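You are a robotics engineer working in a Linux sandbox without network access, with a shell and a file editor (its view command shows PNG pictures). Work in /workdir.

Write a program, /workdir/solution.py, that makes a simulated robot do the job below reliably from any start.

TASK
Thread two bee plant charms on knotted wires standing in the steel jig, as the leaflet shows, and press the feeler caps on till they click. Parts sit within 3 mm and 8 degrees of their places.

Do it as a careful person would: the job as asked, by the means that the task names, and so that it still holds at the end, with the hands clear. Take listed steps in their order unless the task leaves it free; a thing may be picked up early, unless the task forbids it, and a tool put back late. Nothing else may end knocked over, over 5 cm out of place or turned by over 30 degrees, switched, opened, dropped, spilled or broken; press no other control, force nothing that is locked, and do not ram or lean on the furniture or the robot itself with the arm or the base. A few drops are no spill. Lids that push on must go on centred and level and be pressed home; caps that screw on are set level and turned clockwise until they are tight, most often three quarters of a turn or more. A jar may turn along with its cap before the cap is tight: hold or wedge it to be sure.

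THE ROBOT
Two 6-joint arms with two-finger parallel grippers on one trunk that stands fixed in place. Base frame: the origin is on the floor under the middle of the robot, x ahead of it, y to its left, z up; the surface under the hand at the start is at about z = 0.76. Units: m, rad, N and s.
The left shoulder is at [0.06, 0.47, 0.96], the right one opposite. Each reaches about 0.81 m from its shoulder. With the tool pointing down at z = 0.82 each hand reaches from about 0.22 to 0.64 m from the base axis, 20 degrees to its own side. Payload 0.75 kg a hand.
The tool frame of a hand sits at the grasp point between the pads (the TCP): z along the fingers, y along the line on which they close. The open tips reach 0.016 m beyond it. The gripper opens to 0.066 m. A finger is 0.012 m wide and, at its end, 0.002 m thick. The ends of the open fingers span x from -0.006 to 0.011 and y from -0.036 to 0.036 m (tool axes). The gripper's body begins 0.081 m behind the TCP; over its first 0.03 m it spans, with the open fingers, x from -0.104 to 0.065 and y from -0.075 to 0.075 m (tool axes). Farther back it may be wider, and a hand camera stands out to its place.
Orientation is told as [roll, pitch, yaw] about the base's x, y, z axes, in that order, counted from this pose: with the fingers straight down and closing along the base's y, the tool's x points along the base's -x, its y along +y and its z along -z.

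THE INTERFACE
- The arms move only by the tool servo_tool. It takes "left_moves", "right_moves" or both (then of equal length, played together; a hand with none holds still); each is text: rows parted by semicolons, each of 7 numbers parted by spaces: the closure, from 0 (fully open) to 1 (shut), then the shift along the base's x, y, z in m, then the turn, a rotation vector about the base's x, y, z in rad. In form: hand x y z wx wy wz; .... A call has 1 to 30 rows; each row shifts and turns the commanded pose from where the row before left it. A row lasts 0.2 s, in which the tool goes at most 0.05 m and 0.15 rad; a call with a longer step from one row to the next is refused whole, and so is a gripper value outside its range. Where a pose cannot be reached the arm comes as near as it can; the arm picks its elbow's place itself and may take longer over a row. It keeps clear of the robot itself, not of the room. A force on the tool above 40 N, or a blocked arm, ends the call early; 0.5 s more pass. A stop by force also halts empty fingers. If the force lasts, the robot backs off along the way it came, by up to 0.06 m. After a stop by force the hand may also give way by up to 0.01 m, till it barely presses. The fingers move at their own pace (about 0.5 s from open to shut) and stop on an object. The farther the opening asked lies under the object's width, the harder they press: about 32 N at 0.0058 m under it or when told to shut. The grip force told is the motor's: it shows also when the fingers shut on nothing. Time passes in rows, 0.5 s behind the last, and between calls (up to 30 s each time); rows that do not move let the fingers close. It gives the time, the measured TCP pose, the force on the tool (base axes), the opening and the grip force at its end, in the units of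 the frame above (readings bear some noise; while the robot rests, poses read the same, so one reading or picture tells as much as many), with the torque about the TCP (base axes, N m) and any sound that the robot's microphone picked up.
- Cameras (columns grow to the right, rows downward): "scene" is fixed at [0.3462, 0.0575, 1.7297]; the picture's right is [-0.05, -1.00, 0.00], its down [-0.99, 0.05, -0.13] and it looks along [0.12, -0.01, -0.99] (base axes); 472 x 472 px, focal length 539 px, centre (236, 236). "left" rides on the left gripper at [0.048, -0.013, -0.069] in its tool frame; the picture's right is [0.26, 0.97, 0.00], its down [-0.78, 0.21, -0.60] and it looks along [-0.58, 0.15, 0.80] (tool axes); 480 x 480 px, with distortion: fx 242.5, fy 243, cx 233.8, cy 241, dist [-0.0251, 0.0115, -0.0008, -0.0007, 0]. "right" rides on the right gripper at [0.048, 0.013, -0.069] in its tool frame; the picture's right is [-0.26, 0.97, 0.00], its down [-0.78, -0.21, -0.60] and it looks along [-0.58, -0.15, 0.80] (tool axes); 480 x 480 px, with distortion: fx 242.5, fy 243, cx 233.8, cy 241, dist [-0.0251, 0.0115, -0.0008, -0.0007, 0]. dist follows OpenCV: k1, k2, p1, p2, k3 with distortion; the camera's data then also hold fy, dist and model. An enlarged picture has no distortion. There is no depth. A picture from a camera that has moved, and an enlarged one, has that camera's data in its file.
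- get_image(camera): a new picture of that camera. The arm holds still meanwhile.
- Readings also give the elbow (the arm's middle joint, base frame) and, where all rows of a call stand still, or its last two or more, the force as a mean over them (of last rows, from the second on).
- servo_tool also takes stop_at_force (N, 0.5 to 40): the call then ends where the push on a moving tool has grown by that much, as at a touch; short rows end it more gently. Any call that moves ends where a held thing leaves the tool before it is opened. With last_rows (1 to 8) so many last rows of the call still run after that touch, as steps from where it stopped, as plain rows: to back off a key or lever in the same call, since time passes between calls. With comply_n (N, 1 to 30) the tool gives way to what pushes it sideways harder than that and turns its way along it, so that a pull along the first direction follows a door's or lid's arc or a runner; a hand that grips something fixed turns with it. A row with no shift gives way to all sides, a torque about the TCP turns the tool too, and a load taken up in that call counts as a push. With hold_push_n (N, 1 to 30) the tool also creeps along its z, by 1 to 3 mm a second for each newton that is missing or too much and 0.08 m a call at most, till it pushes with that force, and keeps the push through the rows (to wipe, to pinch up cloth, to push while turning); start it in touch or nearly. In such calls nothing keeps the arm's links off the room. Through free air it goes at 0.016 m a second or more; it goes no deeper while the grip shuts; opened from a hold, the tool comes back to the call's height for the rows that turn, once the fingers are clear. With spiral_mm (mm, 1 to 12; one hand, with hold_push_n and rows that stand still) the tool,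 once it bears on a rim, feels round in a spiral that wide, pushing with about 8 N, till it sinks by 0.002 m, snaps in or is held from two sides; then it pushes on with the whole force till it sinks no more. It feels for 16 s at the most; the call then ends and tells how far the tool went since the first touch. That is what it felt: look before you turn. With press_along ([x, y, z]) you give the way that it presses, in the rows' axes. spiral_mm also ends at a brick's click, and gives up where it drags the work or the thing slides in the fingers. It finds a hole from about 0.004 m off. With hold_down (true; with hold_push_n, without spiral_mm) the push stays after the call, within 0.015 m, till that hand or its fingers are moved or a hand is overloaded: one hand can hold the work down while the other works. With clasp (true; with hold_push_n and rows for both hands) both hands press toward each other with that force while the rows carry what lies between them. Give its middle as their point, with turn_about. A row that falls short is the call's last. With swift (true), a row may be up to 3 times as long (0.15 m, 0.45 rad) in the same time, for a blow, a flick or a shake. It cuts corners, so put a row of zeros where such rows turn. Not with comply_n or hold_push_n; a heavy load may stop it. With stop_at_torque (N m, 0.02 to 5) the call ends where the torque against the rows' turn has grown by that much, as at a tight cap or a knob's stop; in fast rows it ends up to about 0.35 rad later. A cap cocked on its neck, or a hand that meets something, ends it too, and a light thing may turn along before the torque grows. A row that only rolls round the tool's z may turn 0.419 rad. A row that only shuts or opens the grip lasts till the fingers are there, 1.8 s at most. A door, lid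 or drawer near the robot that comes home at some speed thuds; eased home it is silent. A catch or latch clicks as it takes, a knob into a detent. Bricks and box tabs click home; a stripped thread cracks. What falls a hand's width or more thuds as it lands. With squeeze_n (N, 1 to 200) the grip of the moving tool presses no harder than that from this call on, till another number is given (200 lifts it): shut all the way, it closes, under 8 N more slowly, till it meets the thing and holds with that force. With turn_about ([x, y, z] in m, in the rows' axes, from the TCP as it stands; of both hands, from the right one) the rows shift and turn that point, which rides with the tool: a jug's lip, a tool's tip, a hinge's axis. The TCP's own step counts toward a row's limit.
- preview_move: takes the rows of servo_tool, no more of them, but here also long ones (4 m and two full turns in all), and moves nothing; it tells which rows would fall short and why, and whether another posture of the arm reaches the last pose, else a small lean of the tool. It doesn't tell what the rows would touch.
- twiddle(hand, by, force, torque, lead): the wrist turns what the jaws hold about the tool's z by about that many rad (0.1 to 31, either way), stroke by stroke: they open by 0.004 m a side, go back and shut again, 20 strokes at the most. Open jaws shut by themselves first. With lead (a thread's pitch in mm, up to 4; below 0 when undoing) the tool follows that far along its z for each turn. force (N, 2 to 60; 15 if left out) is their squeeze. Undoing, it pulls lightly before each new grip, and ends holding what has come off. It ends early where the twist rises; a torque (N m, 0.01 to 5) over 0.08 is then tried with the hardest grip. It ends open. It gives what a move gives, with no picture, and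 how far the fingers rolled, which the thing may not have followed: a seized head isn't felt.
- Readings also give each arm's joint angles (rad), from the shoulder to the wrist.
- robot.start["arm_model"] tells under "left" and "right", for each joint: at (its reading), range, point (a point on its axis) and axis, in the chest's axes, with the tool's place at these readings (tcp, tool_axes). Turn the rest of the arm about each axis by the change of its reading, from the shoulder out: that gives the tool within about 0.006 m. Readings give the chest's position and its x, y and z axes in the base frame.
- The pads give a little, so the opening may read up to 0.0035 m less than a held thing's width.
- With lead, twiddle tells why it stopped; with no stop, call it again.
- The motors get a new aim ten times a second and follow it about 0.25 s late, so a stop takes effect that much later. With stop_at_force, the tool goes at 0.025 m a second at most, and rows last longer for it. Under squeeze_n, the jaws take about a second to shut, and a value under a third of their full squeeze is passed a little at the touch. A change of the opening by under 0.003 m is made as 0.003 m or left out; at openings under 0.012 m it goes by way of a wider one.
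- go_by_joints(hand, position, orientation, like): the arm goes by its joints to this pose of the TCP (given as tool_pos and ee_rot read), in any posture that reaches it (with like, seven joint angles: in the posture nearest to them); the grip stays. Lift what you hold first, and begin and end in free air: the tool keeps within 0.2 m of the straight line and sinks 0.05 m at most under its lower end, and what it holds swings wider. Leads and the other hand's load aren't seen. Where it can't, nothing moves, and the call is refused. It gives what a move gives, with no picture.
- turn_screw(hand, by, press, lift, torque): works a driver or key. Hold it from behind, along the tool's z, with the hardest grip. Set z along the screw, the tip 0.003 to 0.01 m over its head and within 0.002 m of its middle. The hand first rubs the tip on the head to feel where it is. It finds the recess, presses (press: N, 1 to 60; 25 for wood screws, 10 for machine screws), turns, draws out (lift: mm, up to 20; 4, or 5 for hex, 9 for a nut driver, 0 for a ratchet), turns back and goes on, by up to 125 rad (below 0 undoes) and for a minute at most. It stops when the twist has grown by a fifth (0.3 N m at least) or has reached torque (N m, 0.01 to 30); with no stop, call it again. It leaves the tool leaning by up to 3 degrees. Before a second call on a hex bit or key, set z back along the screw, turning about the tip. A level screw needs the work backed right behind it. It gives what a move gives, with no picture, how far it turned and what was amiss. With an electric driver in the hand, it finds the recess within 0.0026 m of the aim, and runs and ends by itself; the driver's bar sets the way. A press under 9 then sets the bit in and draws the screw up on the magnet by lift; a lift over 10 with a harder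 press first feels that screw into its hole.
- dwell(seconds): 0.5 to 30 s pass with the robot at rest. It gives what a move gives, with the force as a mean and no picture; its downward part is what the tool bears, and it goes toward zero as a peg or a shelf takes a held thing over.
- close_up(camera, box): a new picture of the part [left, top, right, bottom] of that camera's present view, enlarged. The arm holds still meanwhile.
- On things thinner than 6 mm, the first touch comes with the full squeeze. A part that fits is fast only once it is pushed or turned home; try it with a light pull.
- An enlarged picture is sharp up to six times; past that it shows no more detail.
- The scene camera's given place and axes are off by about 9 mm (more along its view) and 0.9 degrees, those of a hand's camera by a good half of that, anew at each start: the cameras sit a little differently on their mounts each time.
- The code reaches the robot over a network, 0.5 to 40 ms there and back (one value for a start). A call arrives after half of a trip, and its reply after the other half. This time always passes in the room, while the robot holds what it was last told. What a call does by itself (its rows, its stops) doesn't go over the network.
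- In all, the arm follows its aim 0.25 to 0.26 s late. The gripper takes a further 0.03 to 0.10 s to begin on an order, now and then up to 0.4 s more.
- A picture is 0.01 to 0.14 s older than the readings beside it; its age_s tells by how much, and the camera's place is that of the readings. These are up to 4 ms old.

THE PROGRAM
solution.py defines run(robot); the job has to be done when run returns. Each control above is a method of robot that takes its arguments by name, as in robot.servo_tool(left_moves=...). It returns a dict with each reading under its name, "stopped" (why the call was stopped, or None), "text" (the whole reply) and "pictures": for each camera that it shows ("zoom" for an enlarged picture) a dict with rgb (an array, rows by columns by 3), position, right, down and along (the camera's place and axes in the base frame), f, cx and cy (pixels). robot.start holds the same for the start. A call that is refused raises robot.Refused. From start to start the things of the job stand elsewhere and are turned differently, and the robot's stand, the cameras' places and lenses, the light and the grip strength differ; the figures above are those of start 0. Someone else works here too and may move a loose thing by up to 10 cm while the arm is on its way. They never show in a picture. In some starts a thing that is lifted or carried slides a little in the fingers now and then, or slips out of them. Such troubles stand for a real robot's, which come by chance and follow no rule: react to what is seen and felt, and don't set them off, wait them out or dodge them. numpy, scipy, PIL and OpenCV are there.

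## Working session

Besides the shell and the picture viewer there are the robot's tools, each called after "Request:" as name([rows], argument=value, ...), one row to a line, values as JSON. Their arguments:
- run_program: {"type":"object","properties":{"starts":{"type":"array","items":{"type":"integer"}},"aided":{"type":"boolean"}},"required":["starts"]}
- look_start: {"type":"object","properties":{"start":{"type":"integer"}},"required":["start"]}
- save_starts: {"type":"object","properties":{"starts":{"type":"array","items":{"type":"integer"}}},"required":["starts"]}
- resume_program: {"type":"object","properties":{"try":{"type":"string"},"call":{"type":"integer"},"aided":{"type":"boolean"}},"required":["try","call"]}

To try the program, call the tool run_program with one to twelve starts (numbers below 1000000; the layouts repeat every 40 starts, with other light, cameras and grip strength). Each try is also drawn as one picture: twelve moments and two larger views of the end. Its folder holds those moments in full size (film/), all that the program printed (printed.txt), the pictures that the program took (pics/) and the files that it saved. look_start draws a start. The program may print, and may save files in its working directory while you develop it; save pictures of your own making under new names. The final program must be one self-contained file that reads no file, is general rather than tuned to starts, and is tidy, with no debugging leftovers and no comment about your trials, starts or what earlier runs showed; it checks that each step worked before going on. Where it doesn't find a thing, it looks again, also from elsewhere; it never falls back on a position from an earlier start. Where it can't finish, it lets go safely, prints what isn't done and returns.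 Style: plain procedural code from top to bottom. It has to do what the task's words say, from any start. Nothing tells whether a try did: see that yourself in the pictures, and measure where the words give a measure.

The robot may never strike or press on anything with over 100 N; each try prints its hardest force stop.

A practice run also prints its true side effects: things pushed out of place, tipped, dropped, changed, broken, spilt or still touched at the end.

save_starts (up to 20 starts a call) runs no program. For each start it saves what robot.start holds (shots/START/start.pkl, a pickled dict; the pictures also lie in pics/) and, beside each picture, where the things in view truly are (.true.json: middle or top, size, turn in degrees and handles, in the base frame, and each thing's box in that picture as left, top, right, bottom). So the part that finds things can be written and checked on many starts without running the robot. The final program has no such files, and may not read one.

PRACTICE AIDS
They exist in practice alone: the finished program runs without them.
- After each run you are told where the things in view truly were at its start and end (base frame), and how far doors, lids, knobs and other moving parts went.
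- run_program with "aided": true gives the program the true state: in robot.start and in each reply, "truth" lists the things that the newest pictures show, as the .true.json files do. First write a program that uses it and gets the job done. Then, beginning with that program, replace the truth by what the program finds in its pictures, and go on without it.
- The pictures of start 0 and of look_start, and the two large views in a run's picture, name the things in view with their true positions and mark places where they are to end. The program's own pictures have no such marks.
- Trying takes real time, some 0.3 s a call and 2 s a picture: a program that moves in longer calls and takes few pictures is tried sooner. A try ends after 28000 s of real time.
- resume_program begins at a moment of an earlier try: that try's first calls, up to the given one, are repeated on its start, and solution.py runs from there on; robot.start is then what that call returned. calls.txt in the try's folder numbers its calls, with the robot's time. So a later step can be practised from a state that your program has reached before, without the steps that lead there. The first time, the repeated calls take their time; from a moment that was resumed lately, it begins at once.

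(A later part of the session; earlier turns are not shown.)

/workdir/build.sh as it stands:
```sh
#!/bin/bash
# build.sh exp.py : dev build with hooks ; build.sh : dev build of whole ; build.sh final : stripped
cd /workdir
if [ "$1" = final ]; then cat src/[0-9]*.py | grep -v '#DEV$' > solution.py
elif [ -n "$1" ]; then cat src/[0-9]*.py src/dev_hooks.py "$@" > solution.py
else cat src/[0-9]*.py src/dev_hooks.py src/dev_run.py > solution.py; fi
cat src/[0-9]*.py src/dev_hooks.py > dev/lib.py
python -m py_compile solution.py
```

```bash
cd /workdir; cat src/25_shapes.py src/30_fit.py
```

```text
# ---------------------------------------------------------------- the parts' shapes

# Each part has its own frame: origin in the middle of its bead, z along the hole. The finished
# charm has every part's axes parallel to the world's. Profiles list (z, radius) from the bottom up.
PROFILES = {
    "tail": ((-5, 2.3), (-4.15, 3.3), (-2.45, 4.7), (-0.75, 5.5), (0.9, 5.95), (3.35, 6.0), (5, 4.45)),
    "body": ((-11, 2.85), (-10, 4.15), (-8, 5.35), (-4.95, 6.5), (-3.15, 6.9), (0, 7.07), (2.1, 6.95), (4.45, 6.65),
             (8, 5.35), (10, 4.15), (11, 2.85)),
    "collar": ((-3.9, 3.6), (-3.3, 5.4), (-2, 6.35), (0, 6.75), (2, 6.35), (3.3, 5.4), (3.9, 3.6)),
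    "wings": ((-4.05, 3.9), (-3.55, 4.5), (3.55, 4.5), (4.05, 3.9)),
    "head": ((-6.03, 2.6), (-5.7, 3.8), (-5, 4.9), (-3.5, 6.08), (-1.8, 6.63), (0, 6.76), (1.8, 6.63), (3.5, 6.08),
             (5, 4.9), (5.7, 3.8), (6.03, 2.6)),
    "cap": ((-5.25, 3.96), (-3.7, 5.47), (3.3, 5.47), (5.25, 3.45)),
}
BLADE = np.array([(4.65, -1.9), (4.65, 2.5), (12.3, 8.9), (18.3, 11.8), (24.95, 10.35), (27.55, 4.55), (24.75, -2.25),
                  (18.3, -5.8), (10.45, -5.4)])
FEELER = np.array([7.5, 16.3])
MOUTH = 1.87  # radius of a hole at the bead's face
WIRE, KNOT = 121.0, (-71.8, -66.9)  # the wire's frame lies at its top
# How an outline's inside differs from its outside in (brightness, warmth); zeros stand for any way.
DARK, LIGHT, WARM, COLD, ANY = (-1.0, 0.3), (1.0, 0.0), (0.0, 0.8), (-0.7, -0.3), (0.0, 0.0)


def turned(profile, count=36):
    angles = np.linspace(0, 2 * np.pi, count, endpoint=False)
    return np.vstack([np.c_[radius * np.cos(angles), radius * np.sin(angles), np.full(count, z)] for z, radius in profile])


def ball(centre, radius, count=20):
    return centre + turned([(radius * np.sin(a), radius * np.cos(a)) for a in np.linspace(-1.4, 1.4, count // 2)], count)


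def planes_of(points, margin=0.0):
    """The faces of a convex solid as rows (outward normal, offset), moved outward by a margin."""
    return np.unique(ConvexHull(points).equations.round(2), axis=0) - [0, 0, 0, margin]


def blade(side, inset, thickness):
    sides = unit(np.roll(BLADE, -1, 0) - BLADE)
    corners = BLADE + inset * (sides - np.roll(sides, 1, 0)) / np.abs(np.linalg.det(np.stack([sides, np.roll(sides, 1, 0)], 1)))[:, None]
    return np.array([(x, y * side, z) for y, z in corners for x in (-thickness / 2, thickness / 2)])


def make_shape(kind):
    """A part as convex pieces with their contrasts and weights, the solids that hide things, and balls that fill it."""
    if kind == "wire":
        knot = [(z, 2.7) for z in KNOT]
        return dict(pieces=[(turned([(0, 0.7), (-WIRE, 0.7)], 12), ANY, 1), (turned(knot), ANY, 1)], solids=[planes_of(turned(knot, 12))],
                    balls=np.array([(0, 0, z, 1.5) for z in np.linspace(-WIRE + 1.5, 0, 21)] + [(0, 0, np.mean(KNOT), 3.5)]))
    profile = np.array(PROFILES[kind])
    (bottom, _), (top, _), radius = profile[0], profile[-1], profile[:, 1].max()
    pieces = [(turned(profile), dict(tail=DARK, head=DARK, wings=ANY).get(kind, WARM), 1)]
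    pieces += [(turned([(z, MOUTH)], 24), ANY, 2) for z in (bottom, top)[:1 if kind == "cap" else 2]]
    solids = [planes_of(turned(profile, 12), -0.05)]
    balls = [(0, 0, z, min(radius, top)) for z in np.unique([min(bottom + radius, 0), 0, max(top - radius, 0)])]
    if radius > top + 1:
        balls += [(*place, top) for place in turned([(0, radius - top)], 6)]
    if kind in ("tail", "wings", "cap"):
        pieces += [(turned([crease]), ANY, 0.6) for crease in dict(tail=profile[-2:], wings=profile[::3], cap=profile)[kind]]
    if kind == "body":
        bands = ((0, 4, WARM), (3, 5, COLD), (4, 7, WARM), (6, 8, COLD), (7, 11, WARM))
        pieces[:1] = [(turned(profile[first:last]), contrast, 1) for first, last, contrast in bands]
    for side in (1, -1):
        if kind == "head":
            pieces.append((carry(spin(2, np.pi + side * 0.48) @ shift([6.85, 0, 0.9]) @ spin(1, np.pi / 2 - 0.1),
                                 turned([(0, 1.57), (0.4, 1.0)], 12)), LIGHT, 3))
        if kind == "cap":
            pieces.append((ball(np.r_[0, FEELER * [side, 1]], 1.5), DARK, 2))
            solids.append(planes_of(ball(np.r_[0, FEELER * [side, 1]], 1.4, 8)))
            balls += [(0, side * y, z, size) for y, z, size in ((2, 8, 1), (3.3, 11.5, 1), (5, 14, 1), (*FEELER, 1.7))]
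        if kind == "wings":
            pieces += [(blade(side, 0, 0.5), DARK, 0.6), (blade(side, 0.85, 0.02), LIGHT, 0.6)]
            balls += [(0, side * y, z, 1.5) for y, z in np.vstack([BLADE, (BLADE + np.roll(BLADE, 1, 0)) / 2, BLADE / 2 + [8, 1.5]]) * 0.94 + [1, 0.2]]
    return dict(pieces=pieces, solids=solids, balls=np.array(balls, float))


SHAPES = {kind: make_shape(kind) for kind in (*PROFILES, "wire")}


def load_balls(kind, pose):
    balls = SHAPES[kind]["balls"]
    return np.c_[carry(pose, balls[:, :3]), balls[:, 3]]


def thing_boxes(thing):
    balls = load_balls(thing["kind"], thing["pose"])
    return boxes(balls[:, :3], 0, balls[:, 3] + thing.get("doubt", 0))


def finger_points(opening, side, depths):
    sections = [(depth, finger_section(depth, opening)) for depth in depths]
    return np.array([(x, side * y, TIP - depth) for depth, (low, high, inner, outer) in sections
                     for x in (low, high) for y in (inner, outer)])


def moved_planes(pose, planes):
    normals = planes[:, :3] @ pose[:3, :3].T
    return np.c_[normals, planes[:, 3] - normals @ pose[:3, 3]]


def screens(view, without=()):
    """The solids that may hide something in a view: bench, fingers and parts."""
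    found = [np.c_[np.vstack([np.eye(3), -np.eye(3)]), np.r_[-box[:3], box[:3]] - np.tile(box[3:6], 2)] for box in bench()[1:5]]
    for hand, (joints, opening) in view["arms"].items():
        own = hand == view["camera"]
        tool = view["pose"] @ inverse(ARM[hand]["mount"]) if own else tool_pose(hand, joints)
        found += [moved_planes(tool, planes_of(finger_points(opening, side, depths), 0.25 if own else 0.7))
                  for side in (1, -1) for depths in ((0, 34), (34, 55, 85))]
    for thing in STATE["things"]:
        if all(thing is not skip for skip in without):
            found += [moved_planes(thing["pose"], planes) for planes in SHAPES[thing["kind"]]["solids"]]
    return found


def hidden(eye, points, solids):
    """Which points lie behind or in a solid, seen from the eye; one column for each solid."""
    planes, firsts = np.float32(np.vstack(solids)), np.cumsum([0] + [len(planes) for planes in solids[:-1]])
    start, end = planes @ np.float32([*eye, 1]), np.float32(points) @ planes[:, :3].T + planes[:, 3]
    share = start / (start - end + 1e-9)
    enter = np.maximum.reduceat(np.where(start > 0, np.where(end < 0, share, 2), 0), firsts, 1)
    return enter < np.minimum.reduceat(np.where((start <= 0) & (end > 0), share, 1), firsts, 1)


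# ---------------------------------------------------------------- fitting shapes to pictures

CHANCE = 0.3  # the edge score that clutter reaches


def scale_at(view, point):
    """Pixels to the millimetre."""
    return view["f"] / max(carry(inverse(view["pose"]), point)[2], 10)


def tone_slopes(rgb, blur):
    """Slopes of brightness and warmth along the rows, then down the columns."""
    logs = np.log(cv2.GaussianBlur(rgb, (0, 0), blur) + 10)
    tones = logs @ np.float32([[0.33, 0.5], [0.33, 0.5], [0.33, -1]])
    return np.dstack([cv2.Sobel(tones, -1, 1, 0, scale=0.125), cv2.Sobel(tones, -1, 0, 1, scale=0.125)])


def edge_strength(slopes, normals, contrast):
    """How strong an edge with these outward normals and this contrast is."""
    across = slopes[..., :2] * normals[..., :1] + slopes[..., 2:] * normals[..., 1:]
    along = slopes[..., 2:] * normals[..., :1] - slopes[..., :2] * normals[..., 1:]
    signed = -(across * contrast).sum(-1) - 1.2 * np.abs((along * contrast).sum(-1))
    return np.maximum(np.where(np.any(contrast, -1), signed, 0.7 * (length(across) - 1.2 * length(along))), 0)


def near_screens(view, kind, pose, without, reach):
    """Those screens of a view that come near a part."""
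    balls = load_balls(kind, pose)
    solids = screens(view, without)
    grown = [planes - [0, 0, 0, reach + balls[:, 3].max()] for planes in solids]
    return [planes for planes, near in zip(solids, hidden(view["pose"][:3, 3], balls[:, :3], grown).any(0)) if near]


def outline(view, shape, pose, solids, spacing):
    """The visible outline: world points, pixels, outward normals in the picture, and the piece of each."""
    rows, seen_from = [], inverse(view["pose"]) @ pose
    for number, (points, _, _) in enumerate(shape["pieces"]):
        local = carry(seen_from, points)
        flat = local[:, :2] * (max(seen_from[2, 3], 10) / np.maximum(local[:, 2:], 10))
        loop = cv2.convexHull(np.float32(flat), returnPoints=False)[:, 0]
        ahead = np.r_[loop[1:], loop[0]]
        sides = flat[ahead] - flat[loop]
        lengths = np.hypot(*sides.T) + 1e-9
        run = np.cumsum(lengths)
        at = np.arange(spacing / 2, run[-1], spacing)
        side = np.searchsorted(run, at)
        share = ((run[side] - at) / lengths[side])[:, None]
        rows.append(np.hstack([points[loop[side]] * share + points[ahead[side]] * (1 - share),
                               sides[side, ::-1] * [1, -1] / lengths[side, None], np.full((len(at), 1), number)]))
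    rows = np.vstack(rows)
    points = carry(pose, rows[:, :3])
    pixels = project(view, points)
    solids = solids + [moved_planes(pose, planes) for planes in shape["solids"]]
    shown = in_picture(view, pixels) & ~hidden(view["pose"][:3, 3], points, solids).any(1)
    return points[shown], pixels[shown], rows[shown, 3:5], rows[shown, 5].astype(int)


def edge_maps(view, at, half, contrasts, slack):
    """Edge scores around a point at 3 px/mm, for each contrast and 16 directions, spread by slack mm."""
    step, size = scale_at(view, at) / 3, int(6 * half)
    corner = project(view, at) - step * size / 2
    grid = corner + step * np.stack(np.meshgrid(np.arange(size), np.arange(size)), -1)
    slopes = tone_slopes(sample(cv2.GaussianBlur(view["rgb"], (0, 0), 0.4 * step), grid), 0.5)
    maps = []
    for contrast in contrasts:
        for angle in np.arange(16) * np.pi / 8:
            strength = edge_strength(slopes, np.float32([np.cos(angle), np.sin(angle)]), np.float32(contrast))
            score = strength / (strength + 0.04)
            for _ in range(int(3 * slack)):
                score = np.maximum(score, cv2.dilate(score, np.ones((3, 3))) * (1 - 0.12 / slack))
            maps.append(score - cv2.blur(score, (31, 31)) * 0.5 - CHANCE / 2)
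    return np.array(maps), corner, step


def search(kind, guesses, views, reach, without=(), rounds=((12, 0.15), (4, 0.07))):
    """The best poses of a part near some guesses at one place, and the best guess of each tilt. Shifts go up to reach."""
    shape, at = SHAPES[kind], guesses[0][:3, 3]
    contrasts = sorted({contrast for _, contrast, _ in shape["pieces"]})
    layers = np.array([16 * contrasts.index(contrast) for _, contrast, _ in shape["pieces"]])
    weights = np.array([weight for _, _, weight in shape["pieces"]], np.float32)
    shifts = np.stack(np.meshgrid(*[np.linspace(-far, far, 2 * int(far / 0.7) + 1) for far in reach]), -1).reshape(-1, 3)
    half = length(shape["balls"][:, :3]).max() + 1.5 * length(reach) + 12
    tables = []
    for view in views:
        maps, corner, step = edge_maps(view, at, half, contrasts, 1.2)
        moves = np.round((project(view, at + shifts) - project(view, at)) / step / 2) @ [2, 2 * maps.shape[2]]
        moves, which = np.unique(moves.astype(int), return_inverse=True)
        tables.append((view, near_screens(view, kind, guesses[0], without, 20), maps, corner, step, moves, which))

    def tried(pose):
        pose, total = frame(pose[:3, :3], at), -0.3 * length(shifts / (np.array(reach) + 0.1)) ** 2
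        for view, solids, maps, corner, step, moves, which in tables:
            _, pixels, normals, pieces = outline(view, shape, pose, solids, 1.0)
            layer = layers[pieces] + np.round(np.arctan2(normals[:, 1], normals[:, 0]) * 8 / np.pi).astype(int) % 16
            places = np.round((pixels - corner) / step).astype(int) @ [1, maps.shape[2]] + layer * maps[0].size
            total = total + (weights[pieces] @ maps.take(places[:, None] + moves, mode="clip"))[which]
        return total.max(), shift(shifts[total.argmax()]) @ pose

    found = sorted((tried(guess) for guess in guesses), key=lambda trial: -trial[0])
    by_tilt = {round(pose[2, 2], 1): pose for _, pose in found[::-1]}
    for count, spread in rounds:
        found = sorted(found, key=lambda trial: -trial[0])[:count]
        for number in range(len(found)):
            for _ in range(12):
                trial = tried(nudged(found[number][1], np.r_[RNG.normal(0, spread, 3), 0, 0, 0]))
                found[number] = max(found[number], trial, key=lambda trial: trial[0])
    return [pose for _, pose in found] + list(by_tilt.values())


def refine(kind, pose, views, slacks, spread=(0.15, 0.15, 0.15, 3, 3, 3), without=(), reaches=(1.2, 1.2, 0.8, 0.8, 0.5, 0.35, 0.35)):
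    """Draws a part's outline onto the nearest edges. Each view may be off by its slack, in mm.

    Returns the pose, the mean edge score, the evidence over chance, the views' offsets and the covariance.
    """
    shape, start, offsets = SHAPES[kind], pose, np.zeros((len(views), 2))
    contrasts, weights = (np.array([piece[column] for piece in shape["pieces"]]) for column in (1, 2))
    solids = [near_screens(view, kind, pose, without, 3) for view in views]
    prior = np.r_[spread, np.repeat(slacks, 2)] ** -2.0
    for view in views:
        if "slopes" not in view:
            view["slopes"] = tone_slopes(view["rgb"], 1.1)
    for reach in reaches:
        rows, gaps_seen, trust, scores, counts = [], [], [], [], []
        for number, view in enumerate(views):
            points, pixels, normals, pieces = outline(view, shape, pose, solids[number], 0.4)
            if len(points) == 0:
                continue
            scale, places = scale_at(view, pose[:3, 3]), np.linspace(-reach, reach, 25)
            line = pixels[:, None] + scale * (offsets[number] + places[:, None] * normals[:, None])
            strength = edge_strength(sample(view["slopes"], line), normals[:, None], contrasts[pieces, None])
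            gap, best = peak(np.sqrt(strength) * np.exp(-0.7 * (places / reach) ** 2), places)
            slopes = pixel_slopes(view, points, normals) / scale
            rows.append(np.hstack([np.cross(points - pose[:3, 3], slopes), slopes, np.kron(np.eye(len(views))[number], normals)]))
            gaps_seen.append(gap)
            trust.append(weights[pieces] * best ** 2 / (best ** 2 + 0.02))
            nearby = strength[:, np.abs(places) <= max(0.15, 1 / scale)].max(1)
            scores.append(nearby / (nearby + 0.012))
            counts.append(weights[pieces] * 0.4)
        if not rows:
            return dict(pose=start, score=0.0, evidence=0.0, offsets=offsets, covariance=np.diag(1 / prior[:6]))
        rows, gap, trust, scores, counts = (np.concatenate(part) for part in (rows, gaps_seen, trust, scores, counts))
        change, so_far = np.zeros(len(prior)), np.r_[twist_between(start, pose), offsets.ravel()]
        for width in (1.0, 0.5, 0.35, 0.35):
            weight = trust / (1 + ((gap - rows @ change) / (width * reach)) ** 2) ** 2 / 0.4 ** 2
            normal = rows.T @ (rows * weight[:, None]) + np.diag(prior)
            change = np.linalg.solve(normal, rows.T @ (weight * gap) - prior * so_far)
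        pose, offsets = nudged(pose, change[:6]), offsets + change[6:].reshape(-1, 2)
    return dict(pose=pose, score=scores @ counts / counts.sum(), evidence=(scores - CHANCE) @ counts, offsets=offsets,
                covariance=np.linalg.inv(normal)[:6, :6])


def resting_turns(kind):
    """The ways in which a part may stand or lie."""
    tilts, steps = {"wings": ((0, 20, 90, 110, 180, -20, -90, -110), 12), "cap": ((0, 80, 105, 130, -80, -105, -130), 9),
                    "tail": ((0, 60, 100, 180, -60, -100), 6), "head": ((0, 90, 180, -90), 6)}.get(kind, ((0, 90), 8))
    turns = [spin(2, yaw) @ spin(1, np.radians(tilt)) for tilt in tilts
             for yaw in np.arange(steps if tilt % 180 or kind in ("wings", "cap") else 1) * np.pi / steps]
    return [turn @ spin(2, angle) for turn in turns for angle in np.arange(12 if kind == "head" else 1) * np.pi / 6]


def identify(kind, place, views, slacks, reach=(4, 4, 3), without=()):
    """The pose of a part that lies near a place, turned in any way."""
    def best_of(poses):
        return max((refine(kind, pose, views, slacks, without=without) for pose in poses), key=lambda fit: fit["evidence"])

    fit = best_of(search(kind, [shift(place) @ turn for turn in resting_turns(kind)], views, reach, without))
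    spins = 24 if kind in ("head", "cap") else 1
    spun = [fit["pose"] @ spin(2, angle) @ spin(0, flip) for angle in np.arange(spins) * np.pi / 12 for flip in (0, np.pi)]
    return max(fit, best_of(search(kind, spun, views, (1.5, 1.5, 1.5), without, ((6, 0.07),))), key=lambda fit: fit["evidence"])
```

```bash
cd /workdir; cat src/40_grips.py src/50_handle.py src/dev_hooks.py dev/xh.py dev/x5.py dev/dv.py
```

```text
# ---------------------------------------------------------------- choosing grips

HOLES = np.array([[10.0, 35.0], [10.0, -35.0]])
WIRE_TOP = 133.3
ROUND = ("wire", "tail", "body", "collar")  # parts that may sit at any turn about the wire
ORDER = ("wire", "tail", "body", "collar", "wings", "head", "cap")
# Height of each part's origin in the finished charm.
SEATS = dict(wire=WIRE_TOP, tail=71.5, body=87.5, collar=102.5, wings=110.5, head=120.5, cap=131.8)


def level_angle(pose):
    """The turn about a part's own z that brings its y level."""
    return np.arctan2(pose[2, 1], pose[2, 0]) if abs(pose[2, 2]) < 0.9 else 0.0


def make_grips(kind, pose):
    """All the ways to hold a part: its pose in the tool frame, its width, a cost, and whether the hole stays free."""
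    if kind == "wings":
        ways = [(spin(2, angle), 9, 0, True) for angle in (np.pi / 2, -np.pi / 2)]
        ways += [(shift(4.55 * UP) @ spin(2, angle), 55, 1.5, True) for angle in (0, np.pi)]
        ways += [(spin(0, angle), 8.1, 0, False) for angle in (np.pi / 2, -np.pi / 2)]
    else:
        height, width = dict(wire=(np.mean(KNOT), 5.4), tail=(1.8, 12)).get(kind) or (0, 2 * max(r for _, r in PROFILES[kind]))
        ways = [(shift(height * UP) @ spin(2, angle), width, 0, True) for angle in level_angle(pose) + np.radians(np.arange(0, 360, 12))]
    pitches = spin(1, np.radians(np.arange(0, 360, 7.5)))
    pads = [((0, 0, -0.8), 0), ((0, 0, 0.5), 0.25), ((1.5, 0, 0.5), 0.4), ((-1.5, 0, 0.5), 0.4)]
    grips = [(shift(PAD + pad) @ pitches @ inverse(way), width, cost + extra, free) for way, width, cost, free in ways for pad, extra in pads]
    return dict(grip=np.vstack([row[0] for row in grips]),
                **{name: np.repeat([row[column] for row in grips], len(pitches)) for column, name in ((1, "width"), (2, "cost"), (3, "free"))})


def strain(joints):
    """A cost for postures near the ends of the joints' ranges; infinite where there is no posture."""
    room = np.minimum(joints - JOINT_LOW, JOINT_HIGH - joints)
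    return np.nan_to_num(4 * np.maximum(0.25 - room, 0).sum(-1), nan=np.inf)


def reach_cost(hand, tools, openings, things, lifts=(0, 12, 35), need=(0.4, 3.0), load=None):
    """The cost of coming straight down to each tool pose. Less room than need[0] is barred, more than need[1] is free."""
    joints = np.array([joints_for(hand, shift(lift * UP) @ tools) for lift in lifts])
    cost = np.where(np.ptp(joints, axis=0).max(-1) < 0.6, strain(joints).max(0), np.inf)
    for opening in np.unique(openings):
        tried = np.isfinite(cost) & (openings == opening)
        if tried.any():
            room = clearance(hand, joints[:, tried], opening, things, load).min(0)
            cost[tried] += np.where(room < need[0], np.inf, 2 * np.maximum(1 - room / need[1], 0) ** 2)
    return cost


def pick_cost(hand, kind, pose, grips, things):
    """For each grip, the cost of taking or laying down a part at a pose, and how wide the fingers open for it."""
    tools, costs, spares = pose @ inverse(grips["grip"]), [], np.array([9.0, 6.0, 3.5])
    lifts = (0, 12, 35) if kind != "wire" else (0, 20, 45)
    for spare, extra in zip(spares, (0, 0.3, 1.2)):
        costs.append(reach_cost(hand, tools, grips["width"] + spare, things, lifts) + extra)
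    return np.min(costs, 0), grips["width"] + spares[np.argmin(costs, 0)]


def thread_cost(hand, kind, hole, grips, things):
    """For each grip, the cost of threading a part at a hole of the jig, and the part's turn about the wire for it."""
    turns = np.radians(np.arange(0, 360, 12) if kind in ROUND else [0] if kind == "head" else [0, 180])
    attitudes = np.round(grips["grip"][:, 2, :3] if kind in ROUND else grips["grip"][:, :3, :3].reshape(-1, 9), 3)
    if kind in ROUND:
        attitudes = np.round(grips["grip"][:, :3, 2], 3)
    _, firsts, which = np.unique(np.c_[attitudes + 0.0, grips["width"]], axis=0, return_index=True, return_inverse=True)
    tools = (shift([*HOLES[hole], SEATS[kind]]) @ spin(2, turns))[:, None] @ inverse(grips["grip"][firsts])
    rise = 45 if kind == "wire" else WIRE_TOP + 15 - PROFILES[kind][0][0] - SEATS[kind]
    openings = np.tile(grips["width"][firsts] + 4, len(turns))
    costs = reach_cost(hand, tools.reshape(-1, 4, 4), openings, things, (1, rise / 2, rise), (0.5, 6)).reshape(len(turns), -1)
    sight = unit(carry(tools, PAD) - carry(tools, ARM[hand]["mount"][:3, 3]))
    costs += (np.maximum(-np.degrees(np.arcsin(sight[..., 2])) - 15, 0) / 30) ** 2 + 4 * np.maximum(tools[..., 2, 2] + 0.3, 0)
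    best = tools[costs.argmin(0), np.arange(len(firsts))][which] @ grips["grip"]
    return np.where(grips["free"], costs.min(0)[which], np.inf), np.arctan2(best[:, 1, 0], best[:, 0, 0])


# ---------------------------------------------------------------- looking at parts, taking and threading them

SURE = 0.55  # the edge score from which a fit is believed


def middle_of(thing):
    return carry(thing["pose"], dict(wire=np.mean(KNOT), wings=3, cap=5).get(thing["kind"], 0) * UP)


def span_of(thing):
    return dict(wire=75, wings=72, cap=40).get(thing["kind"], 34) + 2 * thing.get("doubt", 0)


def look_from_elsewhere(hand, thing, views, elevations=(25, 75), facing=np.zeros(3)):
    """One more close picture of a thing, from a side that the given views don't cover; None if there is no such place."""
    at = middle_of(thing)
    joints, cameras = viewpoints(hand, at, (115, 190), elevations, span_of(thing) * 0.6, [thing])
    sides = unit(cameras - at)
    cost = 0.35 * effort(hand, joints) + length(cameras - at) / 80 - sides @ facing
    for view in views:
        cost += 4 * np.exp(5 * (np.abs(sides @ unit(view["pose"][:3, 3] - at)) - 1))
    for choice in np.argsort(cost)[:40:10]:
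        if travel(hand, joints[choice]):
            return look(hand, at, span_of(thing))
    return None


def nearer_hand(place):
    return "left" if carry(inverse(ARM["left"]["base"]), place)[1] > 0 else "right"


def inspect(thing):
    """Finds the exact pose of a thing that lies about where it is thought to be."""
    hand, views = nearer_hand(thing["pose"][:3, 3]), []
    park(OTHER[hand])
    for count in range(3 if thing["kind"] == "head" else 2):
        view = look_from_elsewhere(hand, thing, views, (20, 75) if thing["kind"] != "wire" else (5, 35))
        views += [view] if view else []
    if thing["kind"] == "wire":
        fit = fit_wire(thing, views, [0.4] * len(views), 0.025, 2)
    else:
        fit = identify(thing["kind"], thing["pose"][:3, 3], views, [0.5] * len(views), (thing["doubt"] + 2, thing["doubt"] + 2, 4), [thing])
    mark(views, thing["kind"], fit); log("inspect", thing["kind"], show(fit["pose"]), round(fit["score"], 2))  #DEV
    thing.update(pose=fit["pose"], doubt=0, views=views)
    return fit["score"] > SURE


def fit_wire(wire, views, slacks, lean, spread, without=()):
    """The pose of a standing wire, which may have leant over by some angle since it was last seen."""
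    foot, fits = wire["pose"] @ shift([0, 0, 12 - WIRE]), []
    for angle, size in [(0, 0)] + [(angle, size) for size in (lean / 2, lean) for angle in np.arange(8) * np.pi / 4 + size]:
        guess = foot @ spin(2, angle) @ spin(1, size) @ spin(2, -angle) @ shift([0, 0, WIRE - 12])
        fits.append(refine("wire", guess, views, slacks, (0.008, 0.008, 0.001, spread, spread, 0.7), [wire, *without], (0.8, 0.6, 0.4, 0.3)))
    return max(fits, key=lambda fit: fit["evidence"])


def refit(thing, views, slacks, reach=2.0, turn=0.1):
    """The pose of a thing that may have shifted by up to reach since it was last seen."""
    kind, pose = thing["kind"], thing["pose"]
    if kind == "wire":
        shifts = [pose] + [shift(place) @ pose for place in turned([(0, reach / 2), (0, reach)], 6)]
        fit = max((refine(kind, guess, views, slacks, (turn / 4, turn / 4, 0.001, reach, reach, reach), [thing]) for guess in shifts), key=lambda fit: fit["evidence"])
    else:
        guesses = [pose] + search(kind, [pose], views, (reach,) * 3, [thing], ((1, turn),))
        fit = max((refine(kind, guess, views, slacks, (turn,) * 3 + (reach / 2,) * 3, [thing]) for guess in guesses), key=lambda fit: fit["evidence"])
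    mark(views, kind, fit); log("  refit", kind, show(fit["pose"]), twist_between(pose, fit["pose"]) * [57, 57, 57, 1, 1, 1], round(fit["score"], 2), round(fit["evidence"]))  #DEV
    return fit


def rise(hand, height, careful=0.0):
    """Lifts the tool straight up, the first part of the way in small steps."""
    start = tool_pose(hand)
    if careful:
        glide(hand, PAD, carry(start, PAD) + careful * UP, 4, 1.5, 1)
    return straight(hand, shift(height * UP) @ start)


def take(hand, thing, grip, opening, squeeze):
    """Picks a thing up with a grip. False if it isn't there or isn't held."""
    kind, arm = thing["kind"], ARM[hand]
    set_fingers(hand, opening)
    if not travel(hand, joints_for(hand, shift(32 * UP) @ thing["pose"] @ inverse(grip))):
        return False
    views = thing["views"][-2:]
    for height in (16, 0):
        view = look(hand, middle_of(thing), span_of(thing))
        fit = refit(thing, views + [view], [0.7] * len(views) + [0.02], 2.5 if height else 1.2, 0.04)
        thing["pose"] = fit["pose"]
        if height:
            straight(hand, shift(height * UP) @ thing["pose"] @ inverse(grip))
            glide(hand, grip[:3, 3], thing["pose"][:3, 3] + 7 * UP, 5, 0.8, 0)
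    point = carry(inverse(thing["pose"] @ inverse(grip)), middle_of(thing) if kind == "wire" else thing["pose"][:3, 3])
    miss = glide(hand, point, carry(thing["pose"] @ inverse(grip), point), 3.5, 0.5, 4)
    log("  at grip", kind, carry(inverse(tool_pose(hand)), carry(thing["pose"] @ inverse(grip), point)) - point)  #DEV
    set_fingers(hand, 0, squeeze)
    thing["grip"], arm["held"] = inverse(tool_pose(hand)) @ thing["pose"], thing
    log("  shut", arm["opening"], STATE["reply"][hand + "_finger_force"])  #DEV
    rise(hand, 45 if kind == "wire" else 32, 28 if kind == "wire" else 8)
    thing["pose"] = tool_pose(hand) @ thing["grip"]
    fit = refit(thing, [look(hand, middle_of(thing), span_of(thing))], [0.02], 1.5, 0.1)
    thing["pose"], thing["grip"] = fit["pose"], inverse(tool_pose(hand)) @ fit["pose"]
    return fit["score"] > SURE


def watch(hand, at, thing):
    """Brings a hand's camera to a place from which it sees what the other hand holds and the point below it."""
    holder = OTHER[hand]
    joints, cameras = viewpoints(hand, at - 6 * UP, (120, 210), (0, 35), 30, STATE["things"], 9000)
    sides = unit(cameras - at)
    own = unit(camera_pose(holder)[:3, 3] - at)
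    cost = 0.2 * effort(hand, joints) + length(cameras - at) / 100 + 1.5 * sides[:, 2] + 3 * (unit(sides[:, :2]) @ unit(own[:2])) ** 2
    solids = screens(dict(camera=hand, arms={holder: (ARM[holder]["joints"], ARM[holder]["opening"])}), [thing])
    marks = np.vstack([carry(thing["pose"], SHAPES[thing["kind"]]["pieces"][0][0][::7]) if thing["kind"] != "wire" else at, at + np.outer([-3, 0, 3], UP)])
    for choice in np.argsort(cost)[:150]:
        blocked = hidden(cameras[choice], marks, solids).any(1)
        cost[choice] += 2 * blocked[:-3].mean() + 3 * blocked[-3:].mean() - 100
    return any(travel(hand, joints[choice]) for choice in np.argsort(cost)[:20:5])


def corrected(views, fit):
    """The views, each shifted by the offset that a fit found for it."""
    return [dict(view, centre=view["centre"] + offset * scale_at(view, fit["pose"][:3, 3])) for view, offset in zip(views, fit["offsets"])]


def measure(hand, thing, wire, reach):
    """Looks with both hands and updates the grip of the held part and the pose of the wire below it."""
    thing["pose"] = tool_pose(hand) @ thing["grip"]
    at = (middle_of(thing) + wire["pose"][:3, 3]) / 2 - 4 * UP
    views = [look(camera, at, span_of(thing) + 14) for camera in (hand, OTHER[hand])]
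    for view in views:
        view["centre"] = view["centre"] + thing.get("offsets", {}).get(view["camera"], 0) * scale_at(view, at)
    fit = refit(thing, views, [0.02, reach / 2], reach, 0.08)
    thing["offsets"] = {view["camera"]: offset + thing.get("offsets", {}).get(view["camera"], 0) for view, offset in zip(views, fit["offsets"])}
    thing["pose"], thing["grip"] = fit["pose"], inverse(tool_pose(hand)) @ fit["pose"]
    views = corrected(views, fit)
    found = fit_wire(wire, views, [0.02, 0.02], reach / 100, 1)
    mark(views, "wire", found); log("  wire", show(found["pose"]), round(found["score"], 2), round(found["evidence"]), "offset", thing["offsets"][OTHER[hand]])  #DEV
    wire["pose"] = found["pose"]


def upright(place, turn):
    return shift(place) @ spin(2, turn)


def thread(hand, thing, wire, hole, turn, stop=None):
    kind = thing["kind"]
    mouth = PROFILES[kind][0][0] * UP
    thing["offsets"] = {}
    if not travel(hand, joints_for(hand, upright(wire["pose"][:3, 3] + 14 * UP - mouth, turn) @ inverse(thing["grip"]))):
        return False
    thing["pose"] = tool_pose(hand) @ thing["grip"]
    watch(OTHER[hand], wire["pose"][:3, 3] + 7 * UP, thing)
    measure(hand, thing, wire, 3.0)
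    if length(twist_between(thing["pose"], upright([0, 0, 0], turn))[:3]) > 0.03:
        straight(hand, upright(wire["pose"][:3, 3] + 10 * UP - mouth, turn) @ inverse(thing["grip"]))
    glide(hand, carry(thing["grip"], mouth), wire["pose"][:3, 3] + 5 * UP, 4, 0.8, 2)
    measure(hand, thing, wire, 1.2)
    top, tip = wire["pose"][:3, 3], carry(thing["grip"], mouth)
    for height in (3, 2, 1, 0, -1.5, -3, -5):
        step_to(hand, tip, top + height * UP, (1, 1, 0.3))
        log("   down", height, carry(tool_pose(hand), tip) - top, STATE["reply"][hand + "_force"])  #DEV
    measure(hand, thing, wire, 2.0)
    log("  in", carry(inverse(wire["pose"]), carry(thing["pose"], mouth)))  #DEV
    if kind == "cap":
        return True
    tip = thing["grip"][:3, 3]
    miss = glide(hand, tip, np.r_[HOLES[hole], SEATS[kind] + (stop or 1.5)], 4, 1.0, 1)
    log("  seated", show(tool_pose(hand) @ thing["grip"]), STATE["reply"][hand + "_force"])  #DEV
    thing["pose"] = tool_pose(hand) @ thing["grip"]
    look(OTHER[hand], middle_of(thing), 80)
    let_go(hand, thing, WIRE_TOP + 15 - thing["pose"][2, 3])
    thing["pose"] = upright([*HOLES[hole], SEATS[kind]], turn)
    look(OTHER[hand], middle_of(thing), 80)
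    return True


def let_go(hand, thing, height, spare=6):
    set_fingers(hand, ARM[hand]["opening"] + spare)
    ARM[hand]["held"] = None
    rise(hand, height, 8)


def stand_wire(hand, wire, hole, turn):
    end = np.array([0, 0, -WIRE])
    mouth = np.r_[HOLES[hole], JIG_TOP]
    if not travel(hand, joints_for(hand, upright(mouth + 12 * UP - end, turn) @ inverse(wire["grip"]))):
        return False
    wire["pose"] = tool_pose(hand) @ wire["grip"]
    watch(OTHER[hand], mouth + 12 * UP, wire)
    views = [look(camera, mouth + 30 * UP, 85) for camera in (hand, OTHER[hand])]
    fit = refit(wire, views, [0.02, 1.0], 2.0, 0.15)
    wire["grip"] = inverse(tool_pose(hand)) @ fit["pose"]
    straight(hand, upright(mouth + 8 * UP - end, turn) @ inverse(wire["grip"]))
    tip = carry(wire["grip"], end)
    glide(hand, tip, mouth + 3 * UP, 3, 0.8, 2)
    for camera in (hand, OTHER[hand]): look(camera, mouth + 5 * UP, 30)
    for height in (1, -1, -3, -6, -10, -14, -18, -21, -23, -25, -27, -29):
        step_to(hand, tip, mouth + height * UP, (1, 1, 0.3))
        log("   down", height, carry(tool_pose(hand), tip) - mouth, STATE["reply"][hand + "_force"])  #DEV
    look(OTHER[hand], mouth + 30 * UP, 85)
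    wire["pose"] = tool_pose(hand) @ wire["grip"]
    let_go(hand, wire, 85, 8)
    wire["pose"] = upright([*HOLES[hole], WIRE_TOP], turn)
    views = [look(OTHER[hand], mouth + 40 * UP, 100), look(hand, mouth + 70 * UP, 100)]
    fit = fit_wire(wire, views, [0.7, 0.7], 0.03, 2)
    mark(views, "wire", fit); log("  stands", show(fit["pose"]), round(fit["score"], 2))  #DEV
    wire["pose"] = fit["pose"]
    return True


import pickle, time
np.set_printoptions(precision=2, suppress=True, linewidth=200)
TRACE, VIEWS, LOGF = [], [], []
def log(*a):
    LOGF.append("%6.1f v%d " % (STATE["reply"]["clock"] if "reply" in STATE else 0, len(VIEWS)) + " ".join(str(x) for x in a))
    open("log.txt", "w").write("\n".join(LOGF) + "\n")
def keep(view, **more):
    v = dict(view, rgb=cv2.imencode(".png", np.uint8(view["rgb"]))[1], clock=STATE["reply"]["clock"], **more)
    v["cal"] = {h: {k: ARM[h][k] for k in ("base", "offsets", "mount")} for h in HANDS}
    view["n"] = v["n"] = len(VIEWS)
    VIEWS.append(v)
def dump(**more):
    pickle.dump(dict(views=VIEWS, trace=TRACE, arm=ARM, state={k: v for k, v in STATE.items() if k not in ("robot", "reply")}, **more), open("dump.pkl", "wb"))

def note(hand, reply):
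    import re
    if reply["stopped"]: log("STOPPED", hand, reply["stopped"])
    if set(reply) - STATE.setdefault("keys", set(reply)): log("KEYS", {k: reply[k] for k in set(reply) - STATE["keys"]})
    m = re.findall(r"[^.\n]*(?:click|thud|sound|hear|short)[^.\n]*", reply["text"])
    if m: log("TEXT", m)
def show(pose):
    return "%s yaw %.1f tilt %.1f" % (pose[:3, 3], np.degrees(np.arctan2(pose[1, 0], pose[0, 0])), np.degrees(np.arccos(np.clip(pose[2, 2], -1, 1))))
def mark(views, kind, fit):
    for v, o in zip(views, fit["offsets"]):
        if "n" in v: VIEWS[v["n"]].setdefault("marks", []).append((kind, fit["pose"], o + (v["centre"] - VIEWS[v["n"]]["centre"]) / scale_at(v, fit["pose"][:3, 3]), fit["score"]))
def go(hand, *a):
    q = joints_for(hand, pointing(*a))
    if np.isnan(q[0]): log("unreachable", hand, a); return False
    return travel(hand, q)
def boot(robot):
    wake(robot)
    for h in HANDS: park(h)
    for h in HANDS:
        calibrate_arm(h)
        park(h)
def truth(name=None):
    tr = STATE["reply"].get("truth", [])
    b = STATE.setdefault("tb", [np.array(t["centre"]) * 1e3 * [1, 1, 0] + [0, 0, 760] for t in STATE["robot"].start["truth"] if t["name"] == "pin board"][0])
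    return [(t["name"], np.array(t["centre"]) * 1e3 - b, t.get("yaw"), t.get("tilt")) for t in tr if name is None or name in t["name"]]
def ttruth(name):
    STATE["robot"].get_image(camera="scene")
    r = STATE["robot"].get_image(camera="scene")
    return [(t["name"], (np.array(t["centre"]) * 1e3 - STATE["tb"]), t.get("yaw"), t.get("tilt")) for t in r.get("truth", []) if name in t["name"]]
KIND={'tail bead':'tail','collar bead':'collar','striped body bead':'body','eyed head bead':'head','eyelet with wings':'wings','feeler cap':'cap','knotted twin wire':'wire'}
def from_truth(robot):
    truth(); r = robot.get_image(camera="scene"); things = []
    for t in r["truth"]:
        if t["name"] in KIND:
            c = np.array(t["centre"]) * 1e3 - STATE["tb"]; k = KIND[t["name"]]
            if k == "wire": c = np.array([54, 95 * np.sign(c[1]), WIRE_TOP])
            things.append(dict(kind=k, pose=shift(c), doubt=dict(wire=2, cap=7, wings=7).get(k, 2)))
    STATE["things"] = things
def do(kind, hole, wires, squeeze=10, which=None):
    cands = [t for t in STATE["things"] if t["kind"] == kind and "hole" not in t]
    thing = max(cands, key=lambda t: t["pose"][1, 3] * HOLES[hole][1]) if which is None else cands[which]
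    log("=====", kind, hole)
    inspect(thing)
    grips = make_grips(kind, thing["pose"]); best = []
    t0 = time.process_time()
    for hand in HANDS:
        obs = np.vstack([bench()] + [thing_boxes(t) for t in STATE["things"] if t is not thing])
        a, openings = pick_cost(hand, kind, thing["pose"], grips, obs)
        obs = np.vstack([bench()] + [thing_boxes(t) for t in STATE["things"] if t is not thing and not (t.get("hole") == hole and t["kind"] == "wire")])
        b, turns = thread_cost(hand, kind, hole, grips, obs)
        c = a + b + grips["cost"]; i = c.argmin(); best.append((c[i], hand, i, openings[i], turns[i], a[i], b[i], np.isfinite(a).sum(), np.isfinite(b).sum()))
    log(best, time.process_time() - t0)
    c, hand, i, opening, turn = min(best)[:5]
    if not np.isfinite(c): return False
    park(OTHER[hand]); T = thing["pose"] @ inverse(grips["grip"][i]); log("tool z", T[:3, 2], "x", T[:3, 0], "width", grips["width"][i])
    ok = take(hand, thing, grips["grip"][i], opening, squeeze if grips["width"][i] < 50 else 4)
    log("took", ok)
    if kind == "wire": stand_wire(hand, thing, hole, turn); wires[hole] = thing
    else: thread(hand, thing, wires[hole], hole, turn)
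    thing["hole"] = hole
    if kind != "cap":
        set_fingers(hand, 66)
    return hand, thing
def run(robot):
    try:
        boot(robot); from_truth(robot); wires = {}
        for kind in ORDER[:4]: do(kind, 0, wires)
    finally: dump()
from lib import *
import glob
def load(run,start=None):
    f=sorted(glob.glob(f'/workdir/runs/{int(run):03d}_start{"*" if start is None else start}/dump.pkl'))[0]
    D=pickle.load(open(f,'rb')); ARM.update(D['arm']); STATE.update(D['state'])
    for v in D['views']: v['png']=v['rgb']; v['rgb']=None
    return D
def V(D,n):
    v=dict(D['views'][n]); v['rgb']=np.float32(cv2.imdecode(v['png'],1)); return v
def img(v,gamma=1): return np.ascontiguousarray(np.uint8(255*(v['rgb'][...,::-1]/255)**gamma))
def dots(im,uv,col=(0,0,255),r=1):
    for u in np.reshape(uv,(-1,2)):
        if np.isfinite(u).all() and abs(u).max()<5000: cv2.circle(im,tuple(np.int32(u*16)),r*16 if r>=1 else int(r*16),col,-1,cv2.LINE_AA,4)
def sheet(ims,n=4,labels=None,flip=True,size=480,f='/workdir/dev/m.png'):
    W=np.zeros((size*((len(ims)+n-1)//n),size*min(n,len(ims)),3),'uint8')
    for k,i in enumerate(ims):
        i=cv2.resize(i,(size,size),interpolation=cv2.INTER_AREA); i=np.ascontiguousarray(i[::-1,::-1]) if flip else i
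        if labels is not None: cv2.putText(i,str(labels[k]),(3,14),0,0.45,(0,0,0),3); cv2.putText(i,str(labels[k]),(3,14),0,0.45,(0,255,255),1)
        W[size*(k//n):size*(k//n+1),size*(k%n):size*(k%n+1)]=i
    cv2.imwrite(f,W)
def rect(v,origin,ex,ez,half,size=640,gamma=0.8,step=2):
    g=(np.arange(size)+0.5)/size*2*half-half
    P=origin+g[None,:,None]*ex-g[:,None,None]*ez
    im=sample(v['rgb'],project(v,P)); im=np.ascontiguousarray(np.uint8(255*(im[...,::-1].clip(0,255)/255)**gamma))
    for a in range(-int(half)//step*step,int(half)+1,step):
        for b in range(-int(half)//step*step,int(half)+1,step):
            cv2.circle(im,(int((a+half)/2/half*size),int((b+half)/2/half*size)),2 if a==0 or b==0 else 1,(0,0,255) if a%10 or b%10 else (0,255,0),-1)
    return im
if __name__=='__main__':
    import sys
    D=load(sys.argv[1],sys.argv[2]); ns=eval(sys.argv[3]); g=float(sys.argv[4]) if len(sys.argv)>4 else 1; sz=int(sys.argv[5]) if len(sys.argv)>5 else 480
    ns=[n for n in ns if n<len(D['views'])]; STATE['things']=[]
    def marked(n):
        v=V(D,n); im=img(v,g)
        for h in HANDS: ARM[h].update(v['cal'][h])
        last={}
        for kind,T,o,sc in v.get('marks',[]): last.setdefault(kind,(T,o))
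        for kind,(T,o) in last.items():
            px=outline(v,SHAPES[kind],T,screens(v),0.7)[1]; dots(im,px+o*scale_at(v,T[:3,3]),(0,0,255) if kind!='wire' else (0,255,0),1)
        return im
    sheet([marked(n) for n in ns],1920//sz,labels=list(ns),size=sz)
```

View /workdir/start0/pics/000_scene.png

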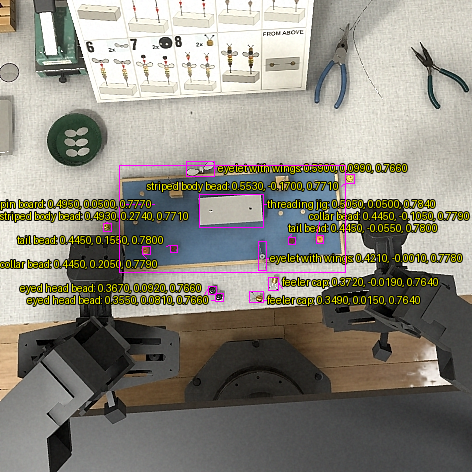

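View /workdir/dev/leaf_l.png

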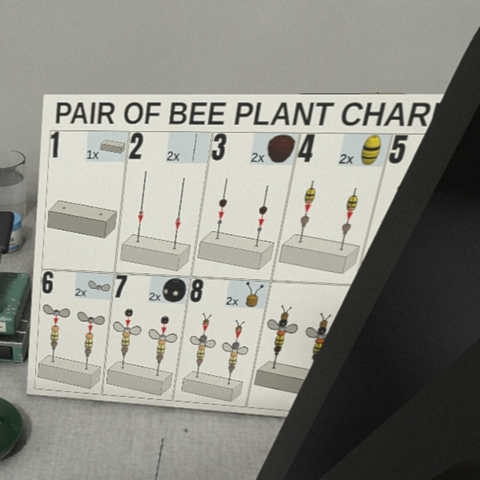

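View /workdir/dev/leaf_r.png

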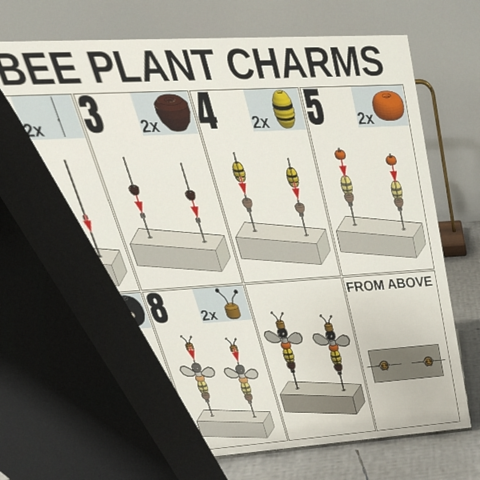

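```bash
cd /workdir; ./build.sh dev/xh.py dev/x5.py
```

```text
(no output)
```

Request:
run_program(starts=[2], aided=true)

```text
start 2: the program crashed; ended at 105 s after 48 calls; force stops 0; side effects: none; picture: runs/018_start2/film.png
truly, at the start (base frame, m): knotted twin wire middle [0.548, 0.046, 0.832], turned -90.0 degrees; tail bead middle [0.445, 0.055, 0.78], turned -90.0 degrees; striped body bead middle [0.589, -0.18, 0.771], turned 64.0 degrees; collar bead middle [0.445, 0.105, 0.779], turned -90.0 degrees; eyelet with wings middle [0.363, -0.071, 0.769], turned 65.0 degrees; eyed head bead middle [0.35, -0.021, 0.766], turned 126.0 degrees; knotted twin wire middle [0.548, -0.146, 0.832], turned -90.0 degrees; tail bead middle [0.445, -0.155, 0.78], turned -90.0 degrees; striped body bead middle [0.385, 0.134, 0.771], turned 68.0 degrees; collar bead middle [0.445, -0.205, 0.779], turned -90.0 degrees; eyelet with wings middle [0.398, -0.064, 0.764], turned -100.0 degrees; eyed head bead middle [0.392, 0.026, 0.766], turned 145.0 degrees; feeler cap middle [0.378, -0.169, 0.764], turned -67.0 degrees; feeler cap middle [0.372, 0.075, 0.764], turned 50.0 degrees; threading jig middle [0.505, -0.05, 0.784], turned -90.0 degrees; pin board middle [0.495, -0.05, 0.777], turned -90.0 degrees
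truly, at the end (base frame, m): knotted twin wire middle [0.548, 0.046, 0.832], turned -90.0 degrees; tail bead middle [0.445, 0.055, 0.78], turned -90.0 degrees; striped body bead middle [0.589, -0.18, 0.771], turned 64.0 degrees; collar bead middle [0.445, 0.105, 0.779], turned -90.0 degrees; eyelet with wings middle [0.363, -0.071, 0.769], turned 65.0 degrees; eyed head bead middle [0.35, -0.021, 0.766], turned 126.0 degrees; knotted twin wire middle [0.548, -0.146, 0.832], turned -90.0 degrees; tail bead middle [0.445, -0.155, 0.78], turned -90.0 degrees; striped body bead middle [0.385, 0.134, 0.771], turned 68.0 degrees; collar bead middle [0.445, -0.205, 0.779], turned -90.0 degrees; eyelet with wings middle [0.398, -0.064, 0.764], turned -100.0 degrees; eyed head bead middle [0.392, 0.026, 0.766], turned 145.0 degrees; feeler cap middle [0.378, -0.169, 0.764], turned -67.0 degrees; feeler cap middle [0.372, 0.075, 0.764], turned 50.0 degrees; threading jig middle [0.505, -0.05, 0.784], turned -90.0 degrees; pin board middle [0.495, -0.05, 0.777], turned -90.0 degrees
truly, parts that move: vise jaw slides from 0 (shut) to 30 (open) mm: 10 at the start, 10 to 10 on the way, 10 at the end; vise crank turns from 0 (shut) to 2690 (open) degrees: 900 at the start, 900 to 900 on the way, 900 at the end
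Traceback (most recent call last):
  File "solution.py", line 1314, in run
    for kind in ORDER[:4]: do(kind, 0, wires)
                           ~~^^^^^^^^^^^^^^^^
  File "solution.py", line 1305, in do
    if kind == "wire": stand_wire(hand, thing, hole, turn); wires[hole] = thing
                       ~~~~~~~~~~^^^^^^^^^^^^^^^^^^^^^^^^^
  File "solution.py", line 1209, in stand_wire
    if not travel(hand, joints_for(hand, upright(mouth + 12 * UP - end, turn) @ inverse(wire["grip"]))):
                                                                                        ~~~~^^^^^^^^
KeyError: 'grip'
```

```bash
cd /workdir; cat runs/018_start2/log.txt; cd dev; python dv.py 18 2 "range(14,24)" 0.85 320
```

```text
   5.0 v0 KEYS {"right joints allow a turn about the tool's z of": [2.793, -3.316]}
  44.6 v8 pad left [ 0.23 -0.45 -0.02] 0.63
  44.6 v8 calibrated left 8 [1.4 1.6 0.6 1.  0.9 1.7 1.3 1.4] [-11.  -6.  -3. -17.  34.  -1.] [-1.41 -8.34  1.47  0.59 -2.48  1.86]
  51.0 v8 KEYS {"right joints allow a turn about the tool's z of": [2.443, -3.665]}
  53.8 v9 KEYS {"right joints allow a turn about the tool's z of": [1.571, -4.363]}
  56.8 v10 KEYS {"right joints allow a turn about the tool's z of": [2.793, -3.142]}
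  59.6 v11 KEYS {"right joints allow a turn about the tool's z of": [4.189, -1.745]}
  63.0 v12 KEYS {"right joints allow a turn about the tool's z of": [2.793, -3.142]}
  68.7 v13 KEYS {"right joints allow a turn about the tool's z of": [5.236, -0.698]}
  70.4 v13 KEYS {"right joints allow a turn about the tool's z of": [5.76, -0.349]}
  76.0 v14 KEYS {"right joints allow a turn about the tool's z of": [3.142, -2.793]}
  81.5 v14 KEYS {"right joints allow a turn about the tool's z of": [0.524, -5.411]}
  87.2 v15 KEYS {"right joints allow a turn about the tool's z of": [2.967, -2.967]}
  88.5 v15 KEYS {"right joints allow a turn about the tool's z of": [3.316, -2.793]}
  88.5 v16 pad right [-0.07  0.4   0.47] 0.61
  88.5 v16 calibrated right 8 [1.1 1.  0.3 0.8 0.7 2.4 1.8 1. ] [ 17.   2.   7. -42.  25. -79.] [ 5.71 -0.3  -1.99  0.8   2.52 -9.85]
  92.1 v16 KEYS {"right joints allow a turn about the tool's z of": [2.618, -3.491]}
  92.1 v16 ===== wire 0
 100.9 v18 inspect wire [ 52.35  96.21 133.47] yaw 0.0 tilt 1.1 0.77
 100.9 v18 [(np.float64(0.0), 'left', np.int64(31), np.float64(14.4), np.float64(-1.4660765716752373), np.float64(0.0), np.float64(0.0), np.int64(493), np.int64(1800)), (np.float64(0.3790726055758149), 'right', np.int64(414), np.float64(14.4), np.float64(-0.41887902047863906), np.float64(0.3626828960876791), np.float64(0.016389709488135795), np.int64(158), np.int64(2040))] 2.4870932419999994
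 100.9 v18 tool z [ 0.8  -0.01 -0.59] x [-0.59 -0.01 -0.8 ] width 5.4
 104.8 v18 KEYS {'right_mean force': [1.88, 0.42, 0.16], 'left_mean force': [-4.13, 2.27, 0.98]}
 104.8 v18 no way for left [20.35  4.  ]
 104.8 v18 took False
```

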